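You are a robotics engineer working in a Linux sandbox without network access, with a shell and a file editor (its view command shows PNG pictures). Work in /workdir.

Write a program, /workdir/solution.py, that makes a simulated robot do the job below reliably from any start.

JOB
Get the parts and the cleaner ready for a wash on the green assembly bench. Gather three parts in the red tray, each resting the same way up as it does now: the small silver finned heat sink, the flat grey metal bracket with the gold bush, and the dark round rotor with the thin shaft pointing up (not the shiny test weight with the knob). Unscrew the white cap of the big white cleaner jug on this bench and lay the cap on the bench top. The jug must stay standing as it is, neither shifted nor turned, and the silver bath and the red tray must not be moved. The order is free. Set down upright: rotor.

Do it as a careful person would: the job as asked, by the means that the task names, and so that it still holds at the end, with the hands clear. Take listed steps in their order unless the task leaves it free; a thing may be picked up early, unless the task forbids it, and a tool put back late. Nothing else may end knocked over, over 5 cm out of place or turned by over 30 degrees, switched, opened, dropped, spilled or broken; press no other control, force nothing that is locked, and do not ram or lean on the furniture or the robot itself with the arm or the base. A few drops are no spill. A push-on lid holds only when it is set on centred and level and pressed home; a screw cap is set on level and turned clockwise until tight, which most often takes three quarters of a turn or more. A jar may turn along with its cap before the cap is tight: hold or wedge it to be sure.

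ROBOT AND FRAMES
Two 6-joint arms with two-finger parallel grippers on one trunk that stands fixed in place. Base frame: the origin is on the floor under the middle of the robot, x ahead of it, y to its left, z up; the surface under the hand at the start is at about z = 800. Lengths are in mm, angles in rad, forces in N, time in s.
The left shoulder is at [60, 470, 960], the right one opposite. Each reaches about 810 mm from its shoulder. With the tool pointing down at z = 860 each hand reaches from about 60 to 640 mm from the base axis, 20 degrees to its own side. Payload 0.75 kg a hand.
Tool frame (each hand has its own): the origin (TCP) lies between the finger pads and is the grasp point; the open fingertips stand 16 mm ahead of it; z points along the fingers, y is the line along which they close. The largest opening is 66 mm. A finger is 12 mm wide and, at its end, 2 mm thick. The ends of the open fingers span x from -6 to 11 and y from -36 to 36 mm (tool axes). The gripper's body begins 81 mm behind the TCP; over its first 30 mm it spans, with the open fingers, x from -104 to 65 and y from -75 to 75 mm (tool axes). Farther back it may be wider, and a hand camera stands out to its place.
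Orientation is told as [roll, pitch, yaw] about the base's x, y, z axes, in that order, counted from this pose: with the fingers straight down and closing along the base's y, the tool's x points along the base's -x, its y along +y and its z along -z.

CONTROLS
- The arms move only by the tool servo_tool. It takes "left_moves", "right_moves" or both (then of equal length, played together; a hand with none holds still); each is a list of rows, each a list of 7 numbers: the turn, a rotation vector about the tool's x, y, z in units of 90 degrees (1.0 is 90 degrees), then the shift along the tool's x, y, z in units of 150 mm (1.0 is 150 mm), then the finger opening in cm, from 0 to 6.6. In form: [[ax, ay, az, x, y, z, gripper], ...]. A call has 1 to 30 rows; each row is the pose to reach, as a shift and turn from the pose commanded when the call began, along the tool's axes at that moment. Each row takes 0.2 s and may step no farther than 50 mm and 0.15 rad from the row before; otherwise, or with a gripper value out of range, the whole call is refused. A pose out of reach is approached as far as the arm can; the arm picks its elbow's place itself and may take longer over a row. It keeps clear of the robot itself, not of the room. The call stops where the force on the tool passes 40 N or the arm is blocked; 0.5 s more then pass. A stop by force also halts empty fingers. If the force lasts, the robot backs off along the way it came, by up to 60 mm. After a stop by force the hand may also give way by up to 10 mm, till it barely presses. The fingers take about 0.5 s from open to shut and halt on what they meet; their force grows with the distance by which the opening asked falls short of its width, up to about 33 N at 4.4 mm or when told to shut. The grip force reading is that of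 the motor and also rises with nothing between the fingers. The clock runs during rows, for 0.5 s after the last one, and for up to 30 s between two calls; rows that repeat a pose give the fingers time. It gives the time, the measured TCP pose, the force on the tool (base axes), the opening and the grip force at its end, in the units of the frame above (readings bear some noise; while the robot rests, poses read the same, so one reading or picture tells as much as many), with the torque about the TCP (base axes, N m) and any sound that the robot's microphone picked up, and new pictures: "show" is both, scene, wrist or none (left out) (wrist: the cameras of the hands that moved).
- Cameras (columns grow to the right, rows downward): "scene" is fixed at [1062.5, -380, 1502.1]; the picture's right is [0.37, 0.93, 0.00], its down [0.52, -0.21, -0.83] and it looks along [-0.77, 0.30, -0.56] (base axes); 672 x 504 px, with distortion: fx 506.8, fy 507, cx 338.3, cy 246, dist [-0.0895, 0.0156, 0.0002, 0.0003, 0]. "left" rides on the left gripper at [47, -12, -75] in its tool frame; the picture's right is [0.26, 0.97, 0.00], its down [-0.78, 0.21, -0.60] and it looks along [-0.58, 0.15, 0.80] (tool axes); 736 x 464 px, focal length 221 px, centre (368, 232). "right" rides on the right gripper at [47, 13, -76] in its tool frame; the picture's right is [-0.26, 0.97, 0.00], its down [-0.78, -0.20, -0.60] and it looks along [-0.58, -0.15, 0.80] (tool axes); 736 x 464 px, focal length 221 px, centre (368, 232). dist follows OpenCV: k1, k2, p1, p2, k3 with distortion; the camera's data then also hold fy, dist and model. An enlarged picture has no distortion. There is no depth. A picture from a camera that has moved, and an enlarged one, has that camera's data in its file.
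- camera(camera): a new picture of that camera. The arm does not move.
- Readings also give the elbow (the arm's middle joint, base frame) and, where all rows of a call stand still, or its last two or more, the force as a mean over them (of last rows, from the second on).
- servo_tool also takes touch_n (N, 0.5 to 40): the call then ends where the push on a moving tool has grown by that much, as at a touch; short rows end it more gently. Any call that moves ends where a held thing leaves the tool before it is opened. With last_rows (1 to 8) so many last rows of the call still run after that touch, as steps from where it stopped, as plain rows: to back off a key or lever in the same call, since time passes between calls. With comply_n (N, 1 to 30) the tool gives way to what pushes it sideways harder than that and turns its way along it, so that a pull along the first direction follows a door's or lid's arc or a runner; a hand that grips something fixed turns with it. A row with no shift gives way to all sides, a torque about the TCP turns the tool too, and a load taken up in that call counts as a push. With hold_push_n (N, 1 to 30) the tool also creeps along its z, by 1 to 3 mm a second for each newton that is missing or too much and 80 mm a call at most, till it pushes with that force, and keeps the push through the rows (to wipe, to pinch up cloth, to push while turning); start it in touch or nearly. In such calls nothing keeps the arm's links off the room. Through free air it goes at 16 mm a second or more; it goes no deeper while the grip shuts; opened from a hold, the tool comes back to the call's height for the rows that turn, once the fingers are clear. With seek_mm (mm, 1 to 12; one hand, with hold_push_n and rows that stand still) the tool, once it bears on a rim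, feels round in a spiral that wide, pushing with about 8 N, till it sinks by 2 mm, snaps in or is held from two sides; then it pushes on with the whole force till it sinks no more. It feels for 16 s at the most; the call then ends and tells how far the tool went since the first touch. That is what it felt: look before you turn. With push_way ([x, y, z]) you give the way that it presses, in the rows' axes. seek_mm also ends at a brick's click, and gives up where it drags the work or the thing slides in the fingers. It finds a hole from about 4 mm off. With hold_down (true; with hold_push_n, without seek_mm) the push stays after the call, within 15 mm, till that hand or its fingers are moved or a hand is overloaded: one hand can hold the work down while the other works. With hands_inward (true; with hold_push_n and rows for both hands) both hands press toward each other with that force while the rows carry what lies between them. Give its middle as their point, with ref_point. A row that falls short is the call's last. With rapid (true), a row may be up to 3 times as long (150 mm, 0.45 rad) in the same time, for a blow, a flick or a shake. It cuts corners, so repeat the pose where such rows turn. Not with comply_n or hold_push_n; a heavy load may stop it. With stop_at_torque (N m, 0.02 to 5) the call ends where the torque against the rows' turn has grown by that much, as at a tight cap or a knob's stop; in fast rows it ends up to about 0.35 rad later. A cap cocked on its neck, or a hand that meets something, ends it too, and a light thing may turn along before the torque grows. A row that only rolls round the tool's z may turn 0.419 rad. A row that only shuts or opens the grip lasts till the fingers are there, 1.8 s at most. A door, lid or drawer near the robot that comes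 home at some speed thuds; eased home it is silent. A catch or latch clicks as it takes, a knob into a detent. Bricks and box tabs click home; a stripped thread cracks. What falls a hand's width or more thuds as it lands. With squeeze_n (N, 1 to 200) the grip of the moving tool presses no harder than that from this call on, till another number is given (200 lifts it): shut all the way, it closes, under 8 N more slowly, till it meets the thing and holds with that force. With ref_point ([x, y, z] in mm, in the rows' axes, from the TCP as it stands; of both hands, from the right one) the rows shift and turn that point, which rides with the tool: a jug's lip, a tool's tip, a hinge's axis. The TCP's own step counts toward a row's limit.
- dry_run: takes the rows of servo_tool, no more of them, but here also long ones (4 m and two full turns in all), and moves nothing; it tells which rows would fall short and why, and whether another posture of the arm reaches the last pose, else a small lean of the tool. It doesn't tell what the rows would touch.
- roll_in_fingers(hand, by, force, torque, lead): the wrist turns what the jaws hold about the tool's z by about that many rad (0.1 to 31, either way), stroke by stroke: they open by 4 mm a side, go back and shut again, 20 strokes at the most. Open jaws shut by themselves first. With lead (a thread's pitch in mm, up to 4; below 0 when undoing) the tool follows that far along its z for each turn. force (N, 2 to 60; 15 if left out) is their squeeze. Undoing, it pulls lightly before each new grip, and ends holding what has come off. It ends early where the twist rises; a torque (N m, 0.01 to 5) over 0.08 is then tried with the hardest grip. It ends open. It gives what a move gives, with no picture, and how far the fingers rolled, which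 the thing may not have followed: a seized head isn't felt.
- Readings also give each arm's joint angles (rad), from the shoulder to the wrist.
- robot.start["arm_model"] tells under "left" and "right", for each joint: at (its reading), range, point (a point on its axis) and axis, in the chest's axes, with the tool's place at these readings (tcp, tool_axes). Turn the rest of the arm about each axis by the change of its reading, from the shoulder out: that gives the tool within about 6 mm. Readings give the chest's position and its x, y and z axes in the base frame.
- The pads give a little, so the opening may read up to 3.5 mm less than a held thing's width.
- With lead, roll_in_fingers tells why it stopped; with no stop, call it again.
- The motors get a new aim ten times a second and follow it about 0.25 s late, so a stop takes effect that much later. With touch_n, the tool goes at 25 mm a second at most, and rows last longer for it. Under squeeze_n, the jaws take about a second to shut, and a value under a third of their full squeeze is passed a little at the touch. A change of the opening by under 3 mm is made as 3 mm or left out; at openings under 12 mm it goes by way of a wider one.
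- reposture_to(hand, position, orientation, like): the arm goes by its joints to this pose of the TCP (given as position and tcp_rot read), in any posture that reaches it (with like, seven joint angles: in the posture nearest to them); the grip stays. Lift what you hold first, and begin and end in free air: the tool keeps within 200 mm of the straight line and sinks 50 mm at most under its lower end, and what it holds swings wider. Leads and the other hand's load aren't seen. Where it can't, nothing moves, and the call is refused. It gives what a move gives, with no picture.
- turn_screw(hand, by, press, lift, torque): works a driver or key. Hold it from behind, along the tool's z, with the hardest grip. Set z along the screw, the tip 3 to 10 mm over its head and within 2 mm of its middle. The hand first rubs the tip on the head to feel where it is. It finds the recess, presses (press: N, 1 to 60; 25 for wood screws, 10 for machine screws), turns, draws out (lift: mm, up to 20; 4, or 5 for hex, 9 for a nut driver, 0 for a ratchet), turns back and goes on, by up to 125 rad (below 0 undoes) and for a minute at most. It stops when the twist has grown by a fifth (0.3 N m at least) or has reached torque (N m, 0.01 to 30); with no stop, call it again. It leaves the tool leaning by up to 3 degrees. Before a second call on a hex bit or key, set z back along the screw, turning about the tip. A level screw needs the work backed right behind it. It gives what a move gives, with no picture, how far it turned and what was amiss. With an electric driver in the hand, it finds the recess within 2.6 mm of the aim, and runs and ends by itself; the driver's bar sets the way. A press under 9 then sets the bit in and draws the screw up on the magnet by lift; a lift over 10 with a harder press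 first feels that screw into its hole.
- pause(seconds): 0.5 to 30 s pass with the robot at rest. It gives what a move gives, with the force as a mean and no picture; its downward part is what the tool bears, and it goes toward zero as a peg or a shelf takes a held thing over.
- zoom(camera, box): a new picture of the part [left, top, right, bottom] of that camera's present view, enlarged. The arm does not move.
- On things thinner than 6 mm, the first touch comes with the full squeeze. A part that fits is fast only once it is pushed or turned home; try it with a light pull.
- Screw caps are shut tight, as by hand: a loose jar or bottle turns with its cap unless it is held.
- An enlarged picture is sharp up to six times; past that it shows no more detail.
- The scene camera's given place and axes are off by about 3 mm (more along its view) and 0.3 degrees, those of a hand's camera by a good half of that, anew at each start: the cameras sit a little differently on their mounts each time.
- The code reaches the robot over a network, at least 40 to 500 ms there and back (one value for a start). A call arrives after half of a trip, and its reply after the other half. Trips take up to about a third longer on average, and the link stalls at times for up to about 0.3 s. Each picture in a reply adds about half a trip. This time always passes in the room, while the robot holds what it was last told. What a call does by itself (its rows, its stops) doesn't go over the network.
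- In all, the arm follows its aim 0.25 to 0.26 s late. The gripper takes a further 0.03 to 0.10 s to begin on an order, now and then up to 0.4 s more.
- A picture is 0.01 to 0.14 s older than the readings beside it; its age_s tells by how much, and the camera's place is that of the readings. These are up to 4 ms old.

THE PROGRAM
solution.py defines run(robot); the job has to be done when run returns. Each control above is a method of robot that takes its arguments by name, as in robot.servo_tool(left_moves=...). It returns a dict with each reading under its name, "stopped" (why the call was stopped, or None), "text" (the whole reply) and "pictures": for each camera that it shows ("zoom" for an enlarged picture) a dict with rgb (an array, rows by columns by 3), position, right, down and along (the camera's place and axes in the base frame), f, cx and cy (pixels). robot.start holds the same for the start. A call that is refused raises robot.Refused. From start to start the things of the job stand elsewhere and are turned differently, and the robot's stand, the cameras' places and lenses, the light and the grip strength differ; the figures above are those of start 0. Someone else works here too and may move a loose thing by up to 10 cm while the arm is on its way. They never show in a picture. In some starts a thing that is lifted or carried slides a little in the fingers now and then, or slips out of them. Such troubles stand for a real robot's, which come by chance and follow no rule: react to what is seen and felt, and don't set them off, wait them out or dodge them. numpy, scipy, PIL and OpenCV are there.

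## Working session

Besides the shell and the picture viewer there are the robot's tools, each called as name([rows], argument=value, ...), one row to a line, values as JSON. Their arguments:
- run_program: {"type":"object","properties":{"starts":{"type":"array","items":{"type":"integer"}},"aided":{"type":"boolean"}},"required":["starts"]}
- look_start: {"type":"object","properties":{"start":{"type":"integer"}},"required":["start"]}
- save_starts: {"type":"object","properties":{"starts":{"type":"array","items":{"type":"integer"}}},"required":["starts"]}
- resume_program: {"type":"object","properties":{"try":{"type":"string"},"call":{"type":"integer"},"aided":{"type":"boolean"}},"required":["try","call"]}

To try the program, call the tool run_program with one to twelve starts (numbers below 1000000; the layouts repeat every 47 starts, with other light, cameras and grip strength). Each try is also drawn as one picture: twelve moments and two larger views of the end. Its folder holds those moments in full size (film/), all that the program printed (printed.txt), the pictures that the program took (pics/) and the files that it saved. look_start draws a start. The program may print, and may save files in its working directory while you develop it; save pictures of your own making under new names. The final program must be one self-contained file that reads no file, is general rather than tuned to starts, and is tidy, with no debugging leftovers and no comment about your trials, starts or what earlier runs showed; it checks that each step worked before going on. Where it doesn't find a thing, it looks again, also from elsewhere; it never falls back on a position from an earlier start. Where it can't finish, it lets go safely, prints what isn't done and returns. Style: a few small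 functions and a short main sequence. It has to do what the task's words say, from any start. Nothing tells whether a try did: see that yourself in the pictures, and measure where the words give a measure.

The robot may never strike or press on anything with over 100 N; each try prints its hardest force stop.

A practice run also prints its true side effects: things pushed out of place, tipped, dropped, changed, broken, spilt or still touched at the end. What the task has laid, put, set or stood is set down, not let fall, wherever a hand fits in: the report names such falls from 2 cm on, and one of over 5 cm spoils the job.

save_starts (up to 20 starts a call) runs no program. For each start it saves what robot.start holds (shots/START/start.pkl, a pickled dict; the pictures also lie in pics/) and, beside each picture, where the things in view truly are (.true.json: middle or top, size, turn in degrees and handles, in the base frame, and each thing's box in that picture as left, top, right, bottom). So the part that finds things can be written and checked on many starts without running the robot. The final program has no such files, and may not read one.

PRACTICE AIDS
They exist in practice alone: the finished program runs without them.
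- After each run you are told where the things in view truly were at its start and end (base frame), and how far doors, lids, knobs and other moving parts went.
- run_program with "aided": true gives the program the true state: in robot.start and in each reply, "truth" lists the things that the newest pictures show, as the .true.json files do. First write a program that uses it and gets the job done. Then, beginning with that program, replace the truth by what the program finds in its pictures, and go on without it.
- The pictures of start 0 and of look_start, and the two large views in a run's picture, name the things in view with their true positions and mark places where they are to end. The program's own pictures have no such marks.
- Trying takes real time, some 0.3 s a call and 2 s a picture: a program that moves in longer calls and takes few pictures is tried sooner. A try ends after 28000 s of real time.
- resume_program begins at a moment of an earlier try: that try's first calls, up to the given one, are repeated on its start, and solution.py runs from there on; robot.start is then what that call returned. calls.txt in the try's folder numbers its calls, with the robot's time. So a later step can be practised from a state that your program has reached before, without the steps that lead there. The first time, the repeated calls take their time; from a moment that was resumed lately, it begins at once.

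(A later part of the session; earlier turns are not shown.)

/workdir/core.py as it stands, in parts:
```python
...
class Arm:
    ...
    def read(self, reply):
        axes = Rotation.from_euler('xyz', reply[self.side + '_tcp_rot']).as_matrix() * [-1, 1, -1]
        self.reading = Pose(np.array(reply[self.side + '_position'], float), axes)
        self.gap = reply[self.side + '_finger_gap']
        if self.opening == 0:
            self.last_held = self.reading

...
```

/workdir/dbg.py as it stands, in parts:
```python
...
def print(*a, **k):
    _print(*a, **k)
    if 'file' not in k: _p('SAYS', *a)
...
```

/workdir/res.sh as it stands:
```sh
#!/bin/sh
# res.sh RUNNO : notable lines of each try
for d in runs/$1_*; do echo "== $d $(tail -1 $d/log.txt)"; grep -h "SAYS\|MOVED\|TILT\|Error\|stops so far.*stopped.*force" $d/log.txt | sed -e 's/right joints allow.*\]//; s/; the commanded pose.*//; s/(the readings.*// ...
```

run_program(starts=[47,48,49,51,52,53,55,56,57,58], aided=true)

```text
start 47: the program ran to its end; ended at 260 s after 191 calls; force stops 0; side effects: none; picture: runs/036_start47/film.png
truly, at the start (base frame, mm): heat sink middle [319.0, -457.0, 811.0], turned -32.0 degrees; tray middle [350.0, -96.0, 811.0], turned -177.0 degrees; bracket middle [423.0, -355.0, 811.0], turned 130.0 degrees; magnet rotor middle [512.0, -222.0, 825.0], turned 176.0 degrees; cleaner jug middle [349.0, 168.0, 997.0], turned 0.0 degrees; assembly bench top top [604.0, 250.0, 800.0], turned -90.0 degrees; cleaner jug cap middle [304.0, 168.0, 1108.0], turned 0.0 degrees; bracket bush middle [423.0, -355.0, 823.0], slid to 0.0 (shut 0.0, open 8.0); ultrasonic bath middle [345.0, 171.0, 890.0], turned 0.0 degrees; loaded housing middle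 [545.0, 394.0, 811.0], turned -90.0 degrees; circuit board middle [545.0, 394.0, 810.0], turned -90.0 degrees; cover middle [549.0, 536.0, 805.0], turned -89.0 degrees
truly, at the end (base frame, mm): heat sink middle [281.0, -103.0, 815.0], turned 0.0 degrees; tray middle [350.0, -95.0, 811.0], turned -176.0 degrees; bracket middle [359.0, -88.0, 815.0], turned -90.0 degrees; magnet rotor middle [430.0, -101.0, 829.0], turned -178.0 degrees; cleaner jug middle [348.0, 167.0, 997.0], turned 0.0 degrees; assembly bench top top [604.0, 250.0, 800.0], turned -90.0 degrees; cleaner jug cap middle [303.0, 402.0, 811.0], turned 174.0 degrees; ultrasonic bath middle [345.0, 171.0, 890.0], turned 0.0 degrees; loaded housing middle [545.0, 394.0, 811.0], turned -90.0 degrees; circuit board middle [545.0, 394.0, 810.0], turned -90.0 degrees; cover middle [549.0, 536.0, 805.0], turned -89.0 degrees
truly, parts that move: bracket bush slides from 0 (shut) to 8 (open) mm: 0 at the start, 0 to 0 on the way, 0 at the end; ultrasonic bath timer knob turns from 0 (shut) to 270 (open) degrees: 0 at the start, 0 to 0 on the way, 0 at the end; ultrasonic bath power button slides from 0 (shut) to 2 (open) mm: -0 at the start, -0 to -0 on the way, -0 at the end; control unit screw slides from 0 (shut) to 6 (open) mm: 0 at the start, 0 to 6 on the way, 0 at the end; control unit lid turns from 0 (shut) to 110 (open) degrees: -0 at the start, -0 to -0 on the way, -0 at the end; connector pin row slides from 0 (shut) to 6 (open) mm: 0 at the start, 0 to 0 on the way, 0 at the end; ioniser power switch turns from 0 (shut) to 90 (open) degrees: 0 at the start, 0 to 0 on the way, 0 at the end; control unit lid turns from 0 (shut) to 110 (open) degrees: -0 at the start, -0 to -0 on the way, -0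 at the end
gather: stopped in row 6 (right hand): the held thing left the tool; the commanded pose is now the measured one

start 48: the program ran to its end; ended at 287 s after 173 calls; force stops 0; side effects: none; picture: runs/036_start48/film.png
truly, at the start (base frame, mm): heat sink middle [483.0, -299.0, 811.0], turned 101.0 degrees; tray middle [438.0, 43.0, 811.0], turned 124.0 degrees; bracket middle [640.0, -258.0, 811.0], turned -2.0 degrees; magnet rotor middle [611.0, -44.0, 825.0], turned -99.0 degrees; cleaner jug middle [449.0, 352.0, 997.0], turned 0.0 degrees; assembly bench top top [704.0, 550.0, 800.0], turned -90.0 degrees; cleaner jug cap middle [404.0, 352.0, 1108.0], turned 0.0 degrees; ultrasonic bath middle [445.0, 355.0, 890.0], turned 0.0 degrees; ultrasonic bath timer knob middle [479.0, 258.0, 832.0], turned to 0.0 degrees (shut 0.0, open 270.0)
truly, at the end (base frame, mm): heat sink middle [381.0, 72.0, 815.0], turned 31.0 degrees; tray middle [438.0, 43.0, 811.0], turned 124.0 degrees; bracket middle [463.0, 6.0, 815.0], turned 46.0 degrees; magnet rotor middle [448.0, 97.0, 829.0], turned -71.0 degrees; cleaner jug middle [448.0, 351.0, 997.0], turned 0.0 degrees; assembly bench top top [704.0, 550.0, 800.0], turned -90.0 degrees; ultrasonic bath middle [445.0, 355.0, 890.0], turned 0.0 degrees; cleaner jug cap middle [419.0, 591.0, 811.0], turned -144.0 degrees; ultrasonic bath timer knob middle [479.0, 258.0, 832.0], turned to 0.0 degrees (shut 0.0, open 270.0)
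truly, parts that move: ultrasonic bath timer knob turns from 0 (shut) to 270 (open) degrees: 0 at the start, 0 to 0 on the way, 0 at the end; ultrasonic bath power button slides from 0 (shut) to 2 (open) mm: -0 at the start, -0 to -0 on the way, -0 at the end; control unit screw slides from 0 (shut) to 6 (open) mm: 0 at the start, 0 to 6 on the way, 6 at the end; control unit lid turns from 0 (shut) to 110 (open) degrees: -0 at the start, -0 to -0 on the way, -0 at the end; control unit lid turns from 0 (shut) to 110 (open) degrees: -0 at the start, -0 to -0 on the way, -0 at the end; control unit lid turns from 0 (shut) to 110 (open) degrees: -0 at the start, -0 to -0 on the way, -0 at the end; bracket bush slides from 0 (shut) to 8 (open) mm: 0 at the start, 0 to 0 on the way, 0 at the end; connector pin row slides from 0 (shut) to 6 (open) mm: 0 at the start, 0 to 0 on the way, 0 at the end

start 49: the program ran to its end; ended at 251 s after 166 calls; force stops 0; side effects: none; picture: runs/036_start49/film.png
truly, at the start (base frame, mm): heat sink middle [475.0, -199.0, 811.0], turned -139.0 degrees; tray middle [521.0, 9.0, 811.0], turned 169.0 degrees; bracket middle [610.0, -345.0, 811.0], turned 44.0 degrees; magnet rotor middle [686.0, -156.0, 825.0], turned 35.0 degrees; cleaner jug middle [499.0, 294.0, 997.0], turned 0.0 degrees; assembly bench top top [754.0, 500.0, 800.0], turned -90.0 degrees; cleaner jug cap middle [454.0, 294.0, 1108.0], turned 0.0 degrees; ultrasonic bath middle [495.0, 298.0, 890.0], turned 0.0 degrees
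truly, at the end (base frame, mm): heat sink middle [533.0, -29.0, 815.0], turned -135.0 degrees; tray middle [521.0, 9.0, 811.0], turned 168.0 degrees; bracket middle [475.0, 20.0, 815.0], turned 45.0 degrees; magnet rotor middle [586.0, 13.0, 829.0], turned 68.0 degrees; cleaner jug middle [498.0, 294.0, 997.0], turned 1.0 degrees; assembly bench top top [754.0, 500.0, 800.0], turned -90.0 degrees; ultrasonic bath middle [495.0, 298.0, 890.0], turned 0.0 degrees; cleaner jug cap middle [459.0, 521.0, 811.0], turned -154.0 degrees
truly, parts that move: ultrasonic bath timer knob turns from 0 (shut) to 270 (open) degrees: 0 at the start, 0 to 0 on the way, 0 at the end; ultrasonic bath power button slides from 0 (shut) to 2 (open) mm: -0 at the start, -0 to -0 on the way, -0 at the end; control unit screw slides from 0 (shut) to 6 (open) mm: 0 at the start, 0 to 6 on the way, 0 at the end; control unit lid turns from 0 (shut) to 110 (open) degrees: -0 at the start, -0 to -0 on the way, -0 at the end; control unit lid turns from 0 (shut) to 110 (open) degrees: -0 at the start, -0 to -0 on the way, -0 at the end; control unit lid turns from 0 (shut) to 110 (open) degrees: -0 at the start, -0 to -0 on the way, -0 at the end; bracket bush slides from 0 (shut) to 8 (open) mm: 0 at the start, 0 to 0 on the way, 0 at the end; connector pin row slides from 0 (shut) to 6 (open) mm: 0 at the start, 0 to 0 on the way, 0 at the end

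start 51: the program ran to its end; ended at 247 s after 162 calls; force stops 0; side effects: none; picture: runs/036_start51/film.png
truly, at the start (base frame, mm): heat sink middle [550.0, -185.0, 811.0], turned 124.0 degrees; tray middle [475.0, 13.0, 811.0], turned -68.0 degrees; bracket middle [571.0, -334.0, 811.0], turned -89.0 degrees; magnet rotor middle [692.0, -319.0, 825.0], turned -166.0 degrees; cleaner jug middle [499.0, 306.0, 997.0], turned 0.0 degrees; assembly bench top top [754.0, 500.0, 800.0], turned -90.0 degrees; cleaner jug cap middle [454.0, 306.0, 1108.0], turned 0.0 degrees; ultrasonic bath middle [495.0, 309.0, 890.0], turned 0.0 degrees
truly, at the end (base frame, mm): heat sink middle [430.0, 39.0, 815.0], turned -132.0 degrees; tray middle [475.0, 13.0, 811.0], turned -68.0 degrees; bracket middle [486.0, -36.0, 815.0], turned -150.0 degrees; magnet rotor middle [509.0, 52.0, 829.0], turned -135.0 degrees; cleaner jug middle [499.0, 306.0, 997.0], turned 0.0 degrees; assembly bench top top [754.0, 500.0, 800.0], turned -90.0 degrees; ultrasonic bath middle [495.0, 309.0, 890.0], turned 0.0 degrees; cleaner jug cap middle [466.0, 538.0, 811.0], turned -160.0 degrees
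truly, parts that move: ultrasonic bath timer knob turns from 0 (shut) to 270 (open) degrees: 0 at the start, 0 to 0 on the way, 0 at the end; ultrasonic bath power button slides from 0 (shut) to 2 (open) mm: -0 at the start, -0 to -0 on the way, -0 at the end; control unit screw slides from 0 (shut) to 6 (open) mm: 0 at the start, 0 to 6 on the way, 6 at the end; control unit lid turns from 0 (shut) to 110 (open) degrees: -0 at the start, -0 to -0 on the way, -0 at the end; control unit lid turns from 0 (shut) to 110 (open) degrees: -0 at the start, -0 to -0 on the way, -0 at the end; control unit lid turns from 0 (shut) to 110 (open) degrees: -0 at the start, -0 to -0 on the way, -0 at the end; bracket bush slides from 0 (shut) to 8 (open) mm: 0 at the start, 0 to 0 on the way, 0 at the end; connector pin row slides from 0 (shut) to 6 (open) mm: 0 at the start, 0 to 0 on the way, 0 at the end

start 52: the program ran to its end; ended at 235 s after 165 calls; force stops 0; side effects: none; picture: runs/036_start52/film.png
truly, at the start (base frame, mm): heat sink middle [468.0, -161.0, 811.0], turned -166.0 degrees; tray middle [511.0, 92.0, 811.0], turned 88.0 degrees; bracket middle [461.0, -340.0, 811.0], turned 16.0 degrees; magnet rotor middle [660.0, -95.0, 825.0], turned -25.0 degrees; cleaner jug middle [449.0, 315.0, 997.0], turned 0.0 degrees; assembly bench top top [704.0, 400.0, 800.0], turned -90.0 degrees; cleaner jug cap middle [404.0, 315.0, 1108.0], turned 0.0 degrees; ultrasonic bath middle [445.0, 318.0, 890.0], turned 0.0 degrees; bracket bush middle [461.0, -340.0, 823.0], slid to 0.0 (shut 0.0, open 8.0)
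truly, at the end (base frame, mm): heat sink middle [468.0, 32.0, 815.0], turned -180.0 degrees; tray middle [511.0, 92.0, 811.0], turned 88.0 degrees; bracket middle [542.0, 28.0, 815.0], turned 90.0 degrees; magnet rotor middle [505.0, 99.0, 829.0], turned 4.0 degrees; cleaner jug middle [450.0, 314.0, 997.0], turned 1.0 degrees; assembly bench top top [704.0, 400.0, 800.0], turned -90.0 degrees; ultrasonic bath middle [445.0, 318.0, 890.0], turned 0.0 degrees
truly, parts that move: bracket bush slides from 0 (shut) to 8 (open) mm: 0 at the start, 0 to 0 on the way, 0 at the end; ultrasonic bath timer knob turns from 0 (shut) to 270 (open) degrees: 0 at the start, 0 to 0 on the way, 0 at the end; ultrasonic bath power button slides from 0 (shut) to 2 (open) mm: -0 at the start, -0 to -0 on the way, -0 at the end; control unit screw slides from 0 (shut) to 6 (open) mm: 0 at the start, 0 to 6 on the way, 6 at the end; control unit lid turns from 0 (shut) to 110 (open) degrees: -0 at the start, -0 to -0 on the way, -0 at the end; control unit lid turns from 0 (shut) to 110 (open) degrees: -0 at the start, -0 to -0 on the way, -0 at the end; control unit lid turns from 0 (shut) to 110 (open) degrees: -0 at the start, -0 to -0 on the way, -0 at the end; connector pin row slides from 0 (shut) to 6 (open) mm: 0 at the start, 0 to 0 on the way, 0 at the end

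start 53: the program ran to its end; ended at 331 s after 222 calls; force stops 0; side effects: none; picture: runs/036_start53/film.png
truly, at the start (base frame, mm): heat sink middle [414.0, -355.0, 811.0], turned 141.0 degrees; tray middle [373.0, -163.0, 811.0], turned -119.0 degrees; bracket middle [328.0, -474.0, 811.0], turned 37.0 degrees; magnet rotor middle [500.0, -390.0, 825.0], turned 104.0 degrees; cleaner jug middle [349.0, 152.0, 997.0], turned 0.0 degrees; assembly bench top top [604.0, 350.0, 800.0], turned -90.0 degrees; cleaner jug cap middle [304.0, 152.0, 1108.0], turned 0.0 degrees; bracket bush middle [328.0, -474.0, 823.0], slid to 0.0 (shut 0.0, open 8.0); ultrasonic bath middle [345.0, 156.0, 890.0], turned 0.0 degrees; cover middle [549.0, 521.0, 805.0], turned -89.0 degrees; loaded housing middle [545.0, 379.0, 811.0], turned -90.0 degrees; circuit board middle [545.0, 379.0, 810.0], turned -90.0 degrees
truly, at the end (base frame, mm): heat sink middle [389.0, -207.0, 815.0], turned 180.0 degrees; tray middle [373.0, -163.0, 811.0], turned -119.0 degrees; bracket middle [388.0, -112.0, 815.0], turned 59.0 degrees; magnet rotor middle [329.0, -194.0, 829.0], turned 92.0 degrees; cleaner jug middle [348.0, 154.0, 997.0], turned -1.0 degrees; assembly bench top top [604.0, 350.0, 800.0], turned -90.0 degrees; ultrasonic bath middle [345.0, 156.0, 890.0], turned 0.0 degrees; cover middle [549.0, 521.0, 805.0], turned -89.0 degrees; loaded housing middle [545.0, 379.0, 811.0], turned -90.0 degrees; circuit board middle [545.0, 379.0, 810.0], turned -90.0 degrees
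truly, parts that move: bracket bush slides from 0 (shut) to 8 (open) mm: 0 at the start, 0 to 0 on the way, 0 at the end; ultrasonic bath timer knob turns from 0 (shut) to 270 (open) degrees: 0 at the start, 0 to 0 on the way, 0 at the end; ultrasonic bath power button slides from 0 (shut) to 2 (open) mm: -0 at the start, -0 to -0 on the way, -0 at the end; control unit screw slides from 0 (shut) to 6 (open) mm: 0 at the start, 0 to 6 on the way, 6 at the end; control unit lid turns from 0 (shut) to 110 (open) degrees: -0 at the start, -0 to -0 on the way, -0 at the end; control unit lid turns from 0 (shut) to 110 (open) degrees: -0 at the start, -0 to -0 on the way, -0 at the end; control unit lid turns from 0 (shut) to 110 (open) degrees: -0 at the start, -0 to -0 on the way, -0 at the end; connector pin row slides from 0 (shut) to 6 (open) mm: 0 at the start, 0 to 0 on the way, 0 at the end
gather: stopped in row 5 (right hand): the held thing left the tool; the commanded pose is now the measured one
gather: stopped in row 6 (right hand): the held thing left the tool; the commanded pose is now the measured one

start 55: the program ran to its end; ended at 274 s after 218 calls; force stops 0; side effects: none; picture: runs/036_start55/film.png
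truly, at the start (base frame, mm): heat sink middle [357.0, -506.0, 811.0], turned 121.0 degrees; tray middle [349.0, -113.0, 811.0], turned -132.0 degrees; bracket middle [557.0, -457.0, 811.0], turned 75.0 degrees; magnet rotor middle [572.0, -302.0, 825.0], turned 29.0 degrees; cleaner jug middle [349.0, 154.0, 997.0], turned 0.0 degrees; cleaner jug cap middle [304.0, 154.0, 1108.0], turned 0.0 degrees; bracket bush middle [557.0, -457.0, 823.0], slid to 0.0 (shut 0.0, open 8.0); ultrasonic bath middle [345.0, 158.0, 890.0], turned 0.0 degrees; cover middle [549.0, 523.0, 805.0], turned -89.0 degrees; loaded housing middle [545.0, 381.0, 811.0], turned -90.0 degrees; circuit board middle [545.0, 381.0, 810.0], turned -90.0 degrees
truly, at the end (base frame, mm): heat sink middle [347.0, -121.0, 815.0], turned -135.0 degrees; tray middle [349.0, -113.0, 811.0], turned -132.0 degrees; bracket middle [385.0, -61.0, 815.0], turned -45.0 degrees; magnet rotor middle [298.0, -159.0, 829.0], turned 74.0 degrees; cleaner jug middle [349.0, 154.0, 997.0], turned 0.0 degrees; cleaner jug cap middle [307.0, 397.0, 811.0], turned 172.0 degrees; ultrasonic bath middle [345.0, 158.0, 890.0], turned 0.0 degrees; cover middle [549.0, 523.0, 805.0], turned -89.0 degrees; loaded housing middle [545.0, 381.0, 811.0], turned -90.0 degrees; circuit board middle [545.0, 381.0, 810.0], turned -90.0 degrees
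truly, parts that move: bracket bush slides from 0 (shut) to 8 (open) mm: 0 at the start, 0 to 0 on the way, 0 at the end; ultrasonic bath power button slides from 0 (shut) to 2 (open) mm: -0 at the start, -0 to -0 on the way, -0 at the end; control unit screw slides from 0 (shut) to 6 (open) mm: 0 at the start, 0 to 6 on the way, 0 at the end; control unit lid turns from 0 (shut) to 110 (open) degrees: -0 at the start, -0 to -0 on the way, -0 at the end; control unit lid turns from 0 (shut) to 110 (open) degrees: -0 at the start, -0 to -0 on the way, -0 at the end; control unit lid turns from 0 (shut) to 110 (open) degrees: -0 at the start, -0 to -0 on the way, -0 at the end; connector pin row slides from 0 (shut) to 6 (open) mm: 0 at the start, 0 to 0 on the way, 0 at the end; ultrasonic bath timer knob turns from 0 (shut) to 270 (open) degrees: 0 at the start, 0 to 0 on the way, 0 at the end
gather: stopped in row 5 (right hand): the held thing left the tool; the commanded pose is now the measured one
gather: stopped in row 7 (right hand): the held thing left the tool; the commanded pose is now the measured one

start 56: the program ran to its end; ended at 331 s after 185 calls; force stops 2, the hardest at 40 N; side effects: none; picture: runs/036_start56/film.png
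truly, at the start (base frame, mm): heat sink middle [578.0, -320.0, 811.0], turned 88.0 degrees; tray middle [507.0, 18.0, 811.0], turned -140.0 degrees; bracket middle [667.0, -349.0, 811.0], turned 53.0 degrees; magnet rotor middle [737.0, -191.0, 825.0], turned 38.0 degrees; cleaner jug middle [499.0, 288.0, 997.0], turned 0.0 degrees; assembly bench top top [754.0, 500.0, 800.0], turned -90.0 degrees; cleaner jug cap middle [454.0, 288.0, 1108.0], turned 0.0 degrees; ultrasonic bath middle [495.0, 292.0, 890.0], turned 0.0 degrees
truly, at the end (base frame, mm): heat sink middle [500.0, -40.0, 815.0], turned 104.0 degrees; tray middle [507.0, 18.0, 811.0], turned -140.0 degrees; bracket middle [489.0, 13.0, 815.0], turned 13.0 degrees; magnet rotor middle [571.0, 26.0, 829.0], turned 68.0 degrees; cleaner jug middle [499.0, 289.0, 997.0], turned 0.0 degrees; assembly bench top top [754.0, 500.0, 800.0], turned -90.0 degrees; cleaner jug cap middle [458.0, 519.0, 811.0], turned -174.0 degrees; ultrasonic bath middle [495.0, 292.0, 890.0], turned 0.0 degrees
truly, parts that move: ultrasonic bath timer knob turns from 0 (shut) to 270 (open) degrees: 0 at the start, 0 to 0 on the way, 0 at the end; ultrasonic bath power button slides from 0 (shut) to 2 (open) mm: -0 at the start, -0 to -0 on the way, -0 at the end; control unit screw slides from 0 (shut) to 6 (open) mm: 0 at the start, 0 to 6 on the way, 6 at the end; control unit lid turns from 0 (shut) to 110 (open) degrees: -0 at the start, -0 to -0 on the way, -0 at the end; bracket bush slides from 0 (shut) to 8 (open) mm: 0 at the start, 0 to 0 on the way, 0 at the end; connector pin row slides from 0 (shut) to 6 (open) mm: 0 at the start, 0 to 0 on the way, 0 at the end; ioniser power switch turns from 0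 (shut) to 90 (open) degrees: 0 at the start, 0 to 0 on the way, 0 at the end; ioniser rotor turns from 0 (shut) to 360 (open) degrees: -0 at the start, -0 to -0 on the way, -0 at the end

start 57: the program ran to its end; ended at 251 s after 161 calls; force stops 0; side effects: none; picture: runs/036_start57/film.png
truly, at the start (base frame, mm): heat sink middle [400.0, -246.0, 811.0], turned -97.0 degrees; tray middle [433.0, -46.0, 811.0], turned 31.0 degrees; bracket middle [498.0, -368.0, 811.0], turned 32.0 degrees; magnet rotor middle [637.0, -104.0, 825.0], turned -117.0 degrees; cleaner jug middle [449.0, 266.0, 997.0], turned 0.0 degrees; assembly bench top top [704.0, 350.0, 800.0], turned -90.0 degrees; cleaner jug cap middle [404.0, 266.0, 1108.0], turned 0.0 degrees; ultrasonic bath middle [445.0, 270.0, 890.0], turned 0.0 degrees; bracket bush middle [498.0, -368.0, 823.0], slid to 0.0 (shut 0.0, open 8.0)
truly, at the end (base frame, mm): heat sink middle [381.0, -88.0, 815.0], turned -120.0 degrees; tray middle [433.0, -46.0, 811.0], turned 31.0 degrees; bracket middle [479.0, -41.0, 815.0], turned 45.0 degrees; magnet rotor middle [405.0, -30.0, 829.0], turned -56.0 degrees; cleaner jug middle [448.0, 266.0, 997.0], turned 0.0 degrees; assembly bench top top [704.0, 350.0, 800.0], turned -90.0 degrees; ultrasonic bath middle [445.0, 270.0, 890.0], turned 0.0 degrees
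truly, parts that move: bracket bush slides from 0 (shut) to 8 (open) mm: 0 at the start, 0 to 0 on the way, 0 at the end; ultrasonic bath timer knob turns from 0 (shut) to 270 (open) degrees: 0 at the start, 0 to 0 on the way, 0 at the end; ultrasonic bath power button slides from 0 (shut) to 2 (open) mm: -0 at the start, -0 to -0 on the way, -0 at the end; control unit screw slides from 0 (shut) to 6 (open) mm: 0 at the start, 0 to 6 on the way, 6 at the end; control unit lid turns from 0 (shut) to 110 (open) degrees: -0 at the start, -0 to -0 on the way, -0 at the end; control unit lid turns from 0 (shut) to 110 (open) degrees: -0 at the start, -0 to -0 on the way, -0 at the end; control unit lid turns from 0 (shut) to 110 (open) degrees: -0 at the start, -0 to -0 on the way, -0 at the end; connector pin row slides from 0 (shut) to 6 (open) mm: 0 at the start, 0 to 0 on the way, 0 at the end

start 58: the program ran to its end; ended at 252 s after 165 calls; force stops 0; side effects: none; picture: runs/036_start58/film.png
truly, at the start (base frame, mm): heat sink middle [370.0, -211.0, 811.0], turned -119.0 degrees; tray middle [404.0, 29.0, 811.0], turned -72.0 degrees; bracket middle [583.0, -191.0, 811.0], turned 137.0 degrees; magnet rotor middle [594.0, -284.0, 825.0], turned -166.0 degrees; cleaner jug middle [399.0, 266.0, 997.0], turned 0.0 degrees; assembly bench top top [654.0, 350.0, 800.0], turned -90.0 degrees; cleaner jug cap middle [354.0, 266.0, 1108.0], turned 0.0 degrees; ultrasonic bath middle [395.0, 270.0, 890.0], turned 0.0 degrees
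truly, at the end (base frame, mm): heat sink middle [410.0, -48.0, 815.0], turned -152.0 degrees; tray middle [404.0, 29.0, 811.0], turned -72.0 degrees; bracket middle [402.0, 47.0, 815.0], turned -104.0 degrees; magnet rotor middle [469.0, -23.0, 829.0], turned 132.0 degrees; cleaner jug middle [398.0, 266.0, 997.0], turned 0.0 degrees; assembly bench top top [654.0, 350.0, 800.0], turned -90.0 degrees; cleaner jug cap middle [365.0, 487.0, 811.0], turned -162.0 degrees; ultrasonic bath middle [395.0, 270.0, 890.0], turned 0.0 degrees
truly, parts that move: ultrasonic bath timer knob turns from 0 (shut) to 270 (open) degrees: 0 at the start, 0 to 0 on the way, 0 at the end; ultrasonic bath power button slides from 0 (shut) to 2 (open) mm: -0 at the start, -0 to -0 on the way, -0 at the end; control unit screw slides from 0 (shut) to 6 (open) mm: 0 at the start, 0 to 6 on the way, 6 at the end; control unit lid turns from 0 (shut) to 110 (open) degrees: -0 at the start, -0 to -0 on the way, -0 at the end; control unit lid turns from 0 (shut) to 110 (open) degrees: -0 at the start, -0 to -0 on the way, -0 at the end; control unit lid turns from 0 (shut) to 110 (open) degrees: -0 at the start, -0 to -0 on the way, -0 at the end; bracket bush slides from 0 (shut) to 8 (open) mm: 0 at the start, 0 to 0 on the way, 0 at the end; connector pin row slides from 0 (shut) to 6 (open) mm: 0 at the start, 0 to 0 on the way, 0 at the end
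```

```bash
cd /workdir; cat > chk.py <<'E'
import sys,glob,re,pickle,numpy as np
for d in sorted(glob.glob(f'runs/{sys.argv[1]}_*')):
    L=open(d+'/log.txt').read().split('\n')
    cap=[l for l in L if 'INSPECT' in l and ' cap ' in l][-1:]
    print(d, L[-2][:20], 'CAP', re.sub(r'.*true','',cap[0])[:45] if cap else None, 'notdone' if any('Not done' in l for l in L) else '')
E
python chk.py 036; ./res.sh 036 | grep -v "^==.*END" | cut -c1-140
```

```text
runs/036_start47 [191 260s] END CAP  [303.0, 402.0, 811.0] 174.0 tilt 0 skew [ 1. 
runs/036_start48 [173 287s] END CAP  [419.0, 591.0, 811.0] -144.0 tilt 0 skew [-3 
runs/036_start49 [166 251s] END CAP  [459.0, 521.0, 811.0] -154.0 tilt 0 skew [-1 
runs/036_start51 [162 247s] END CAP  [466.0, 538.0, 811.0] -160.0 tilt 0 skew [ 0 
runs/036_start52 [165 235s] END CAP  [399.0, 552.0, 811.0] -151.0 tilt 0 skew [5. 
runs/036_start53 [222 331s] END CAP  [304.0, 390.0, 811.0] -171.0 tilt 0 skew [1. 
runs/036_start55 [218 274s] END CAP  [307.0, 397.0, 811.0] 172.0 tilt 0 skew [ 0. 
runs/036_start56 [185 331s] END CAP  [458.0, 519.0, 811.0] -174.0 tilt 0 skew [-0 
runs/036_start57 [161 251s] END CAP  [405.0, 510.0, 811.0] -163.0 tilt 0 skew [-0 
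runs/036_start58 [165 252s] END CAP  [365.0, 487.0, 811.0] -162.0 tilt 0 skew [-0 
[135 192s] SAYS gather: stopped in row 6 (right hand): the held thing left the tool
[13 14s] MOVED cleaner jug [449, 315, 997] 0 [449, 313, 997] 1
[78 122s] SAYS gather: stopped in row 5 (right hand): the held thing left the tool
[140 214s] SAYS gather: stopped in row 6 (right hand): the held thing left the tool
[138 182s] SAYS gather: stopped in row 5 (right hand): the held thing left the tool
[166 215s] SAYS gather: stopped in row 7 (right hand): the held thing left the tool
[89 163s] TEXT / stops so far: 1, the hardest at 40 N / stopped in row 3 (right hand): the force on the tool passed its limit at 40 N 
[90 165s] TEXT / stops so far: 2, the hardest at 40 N / stopped in row 5 (right hand): the force on the tool passed its limit at 40 N 
```

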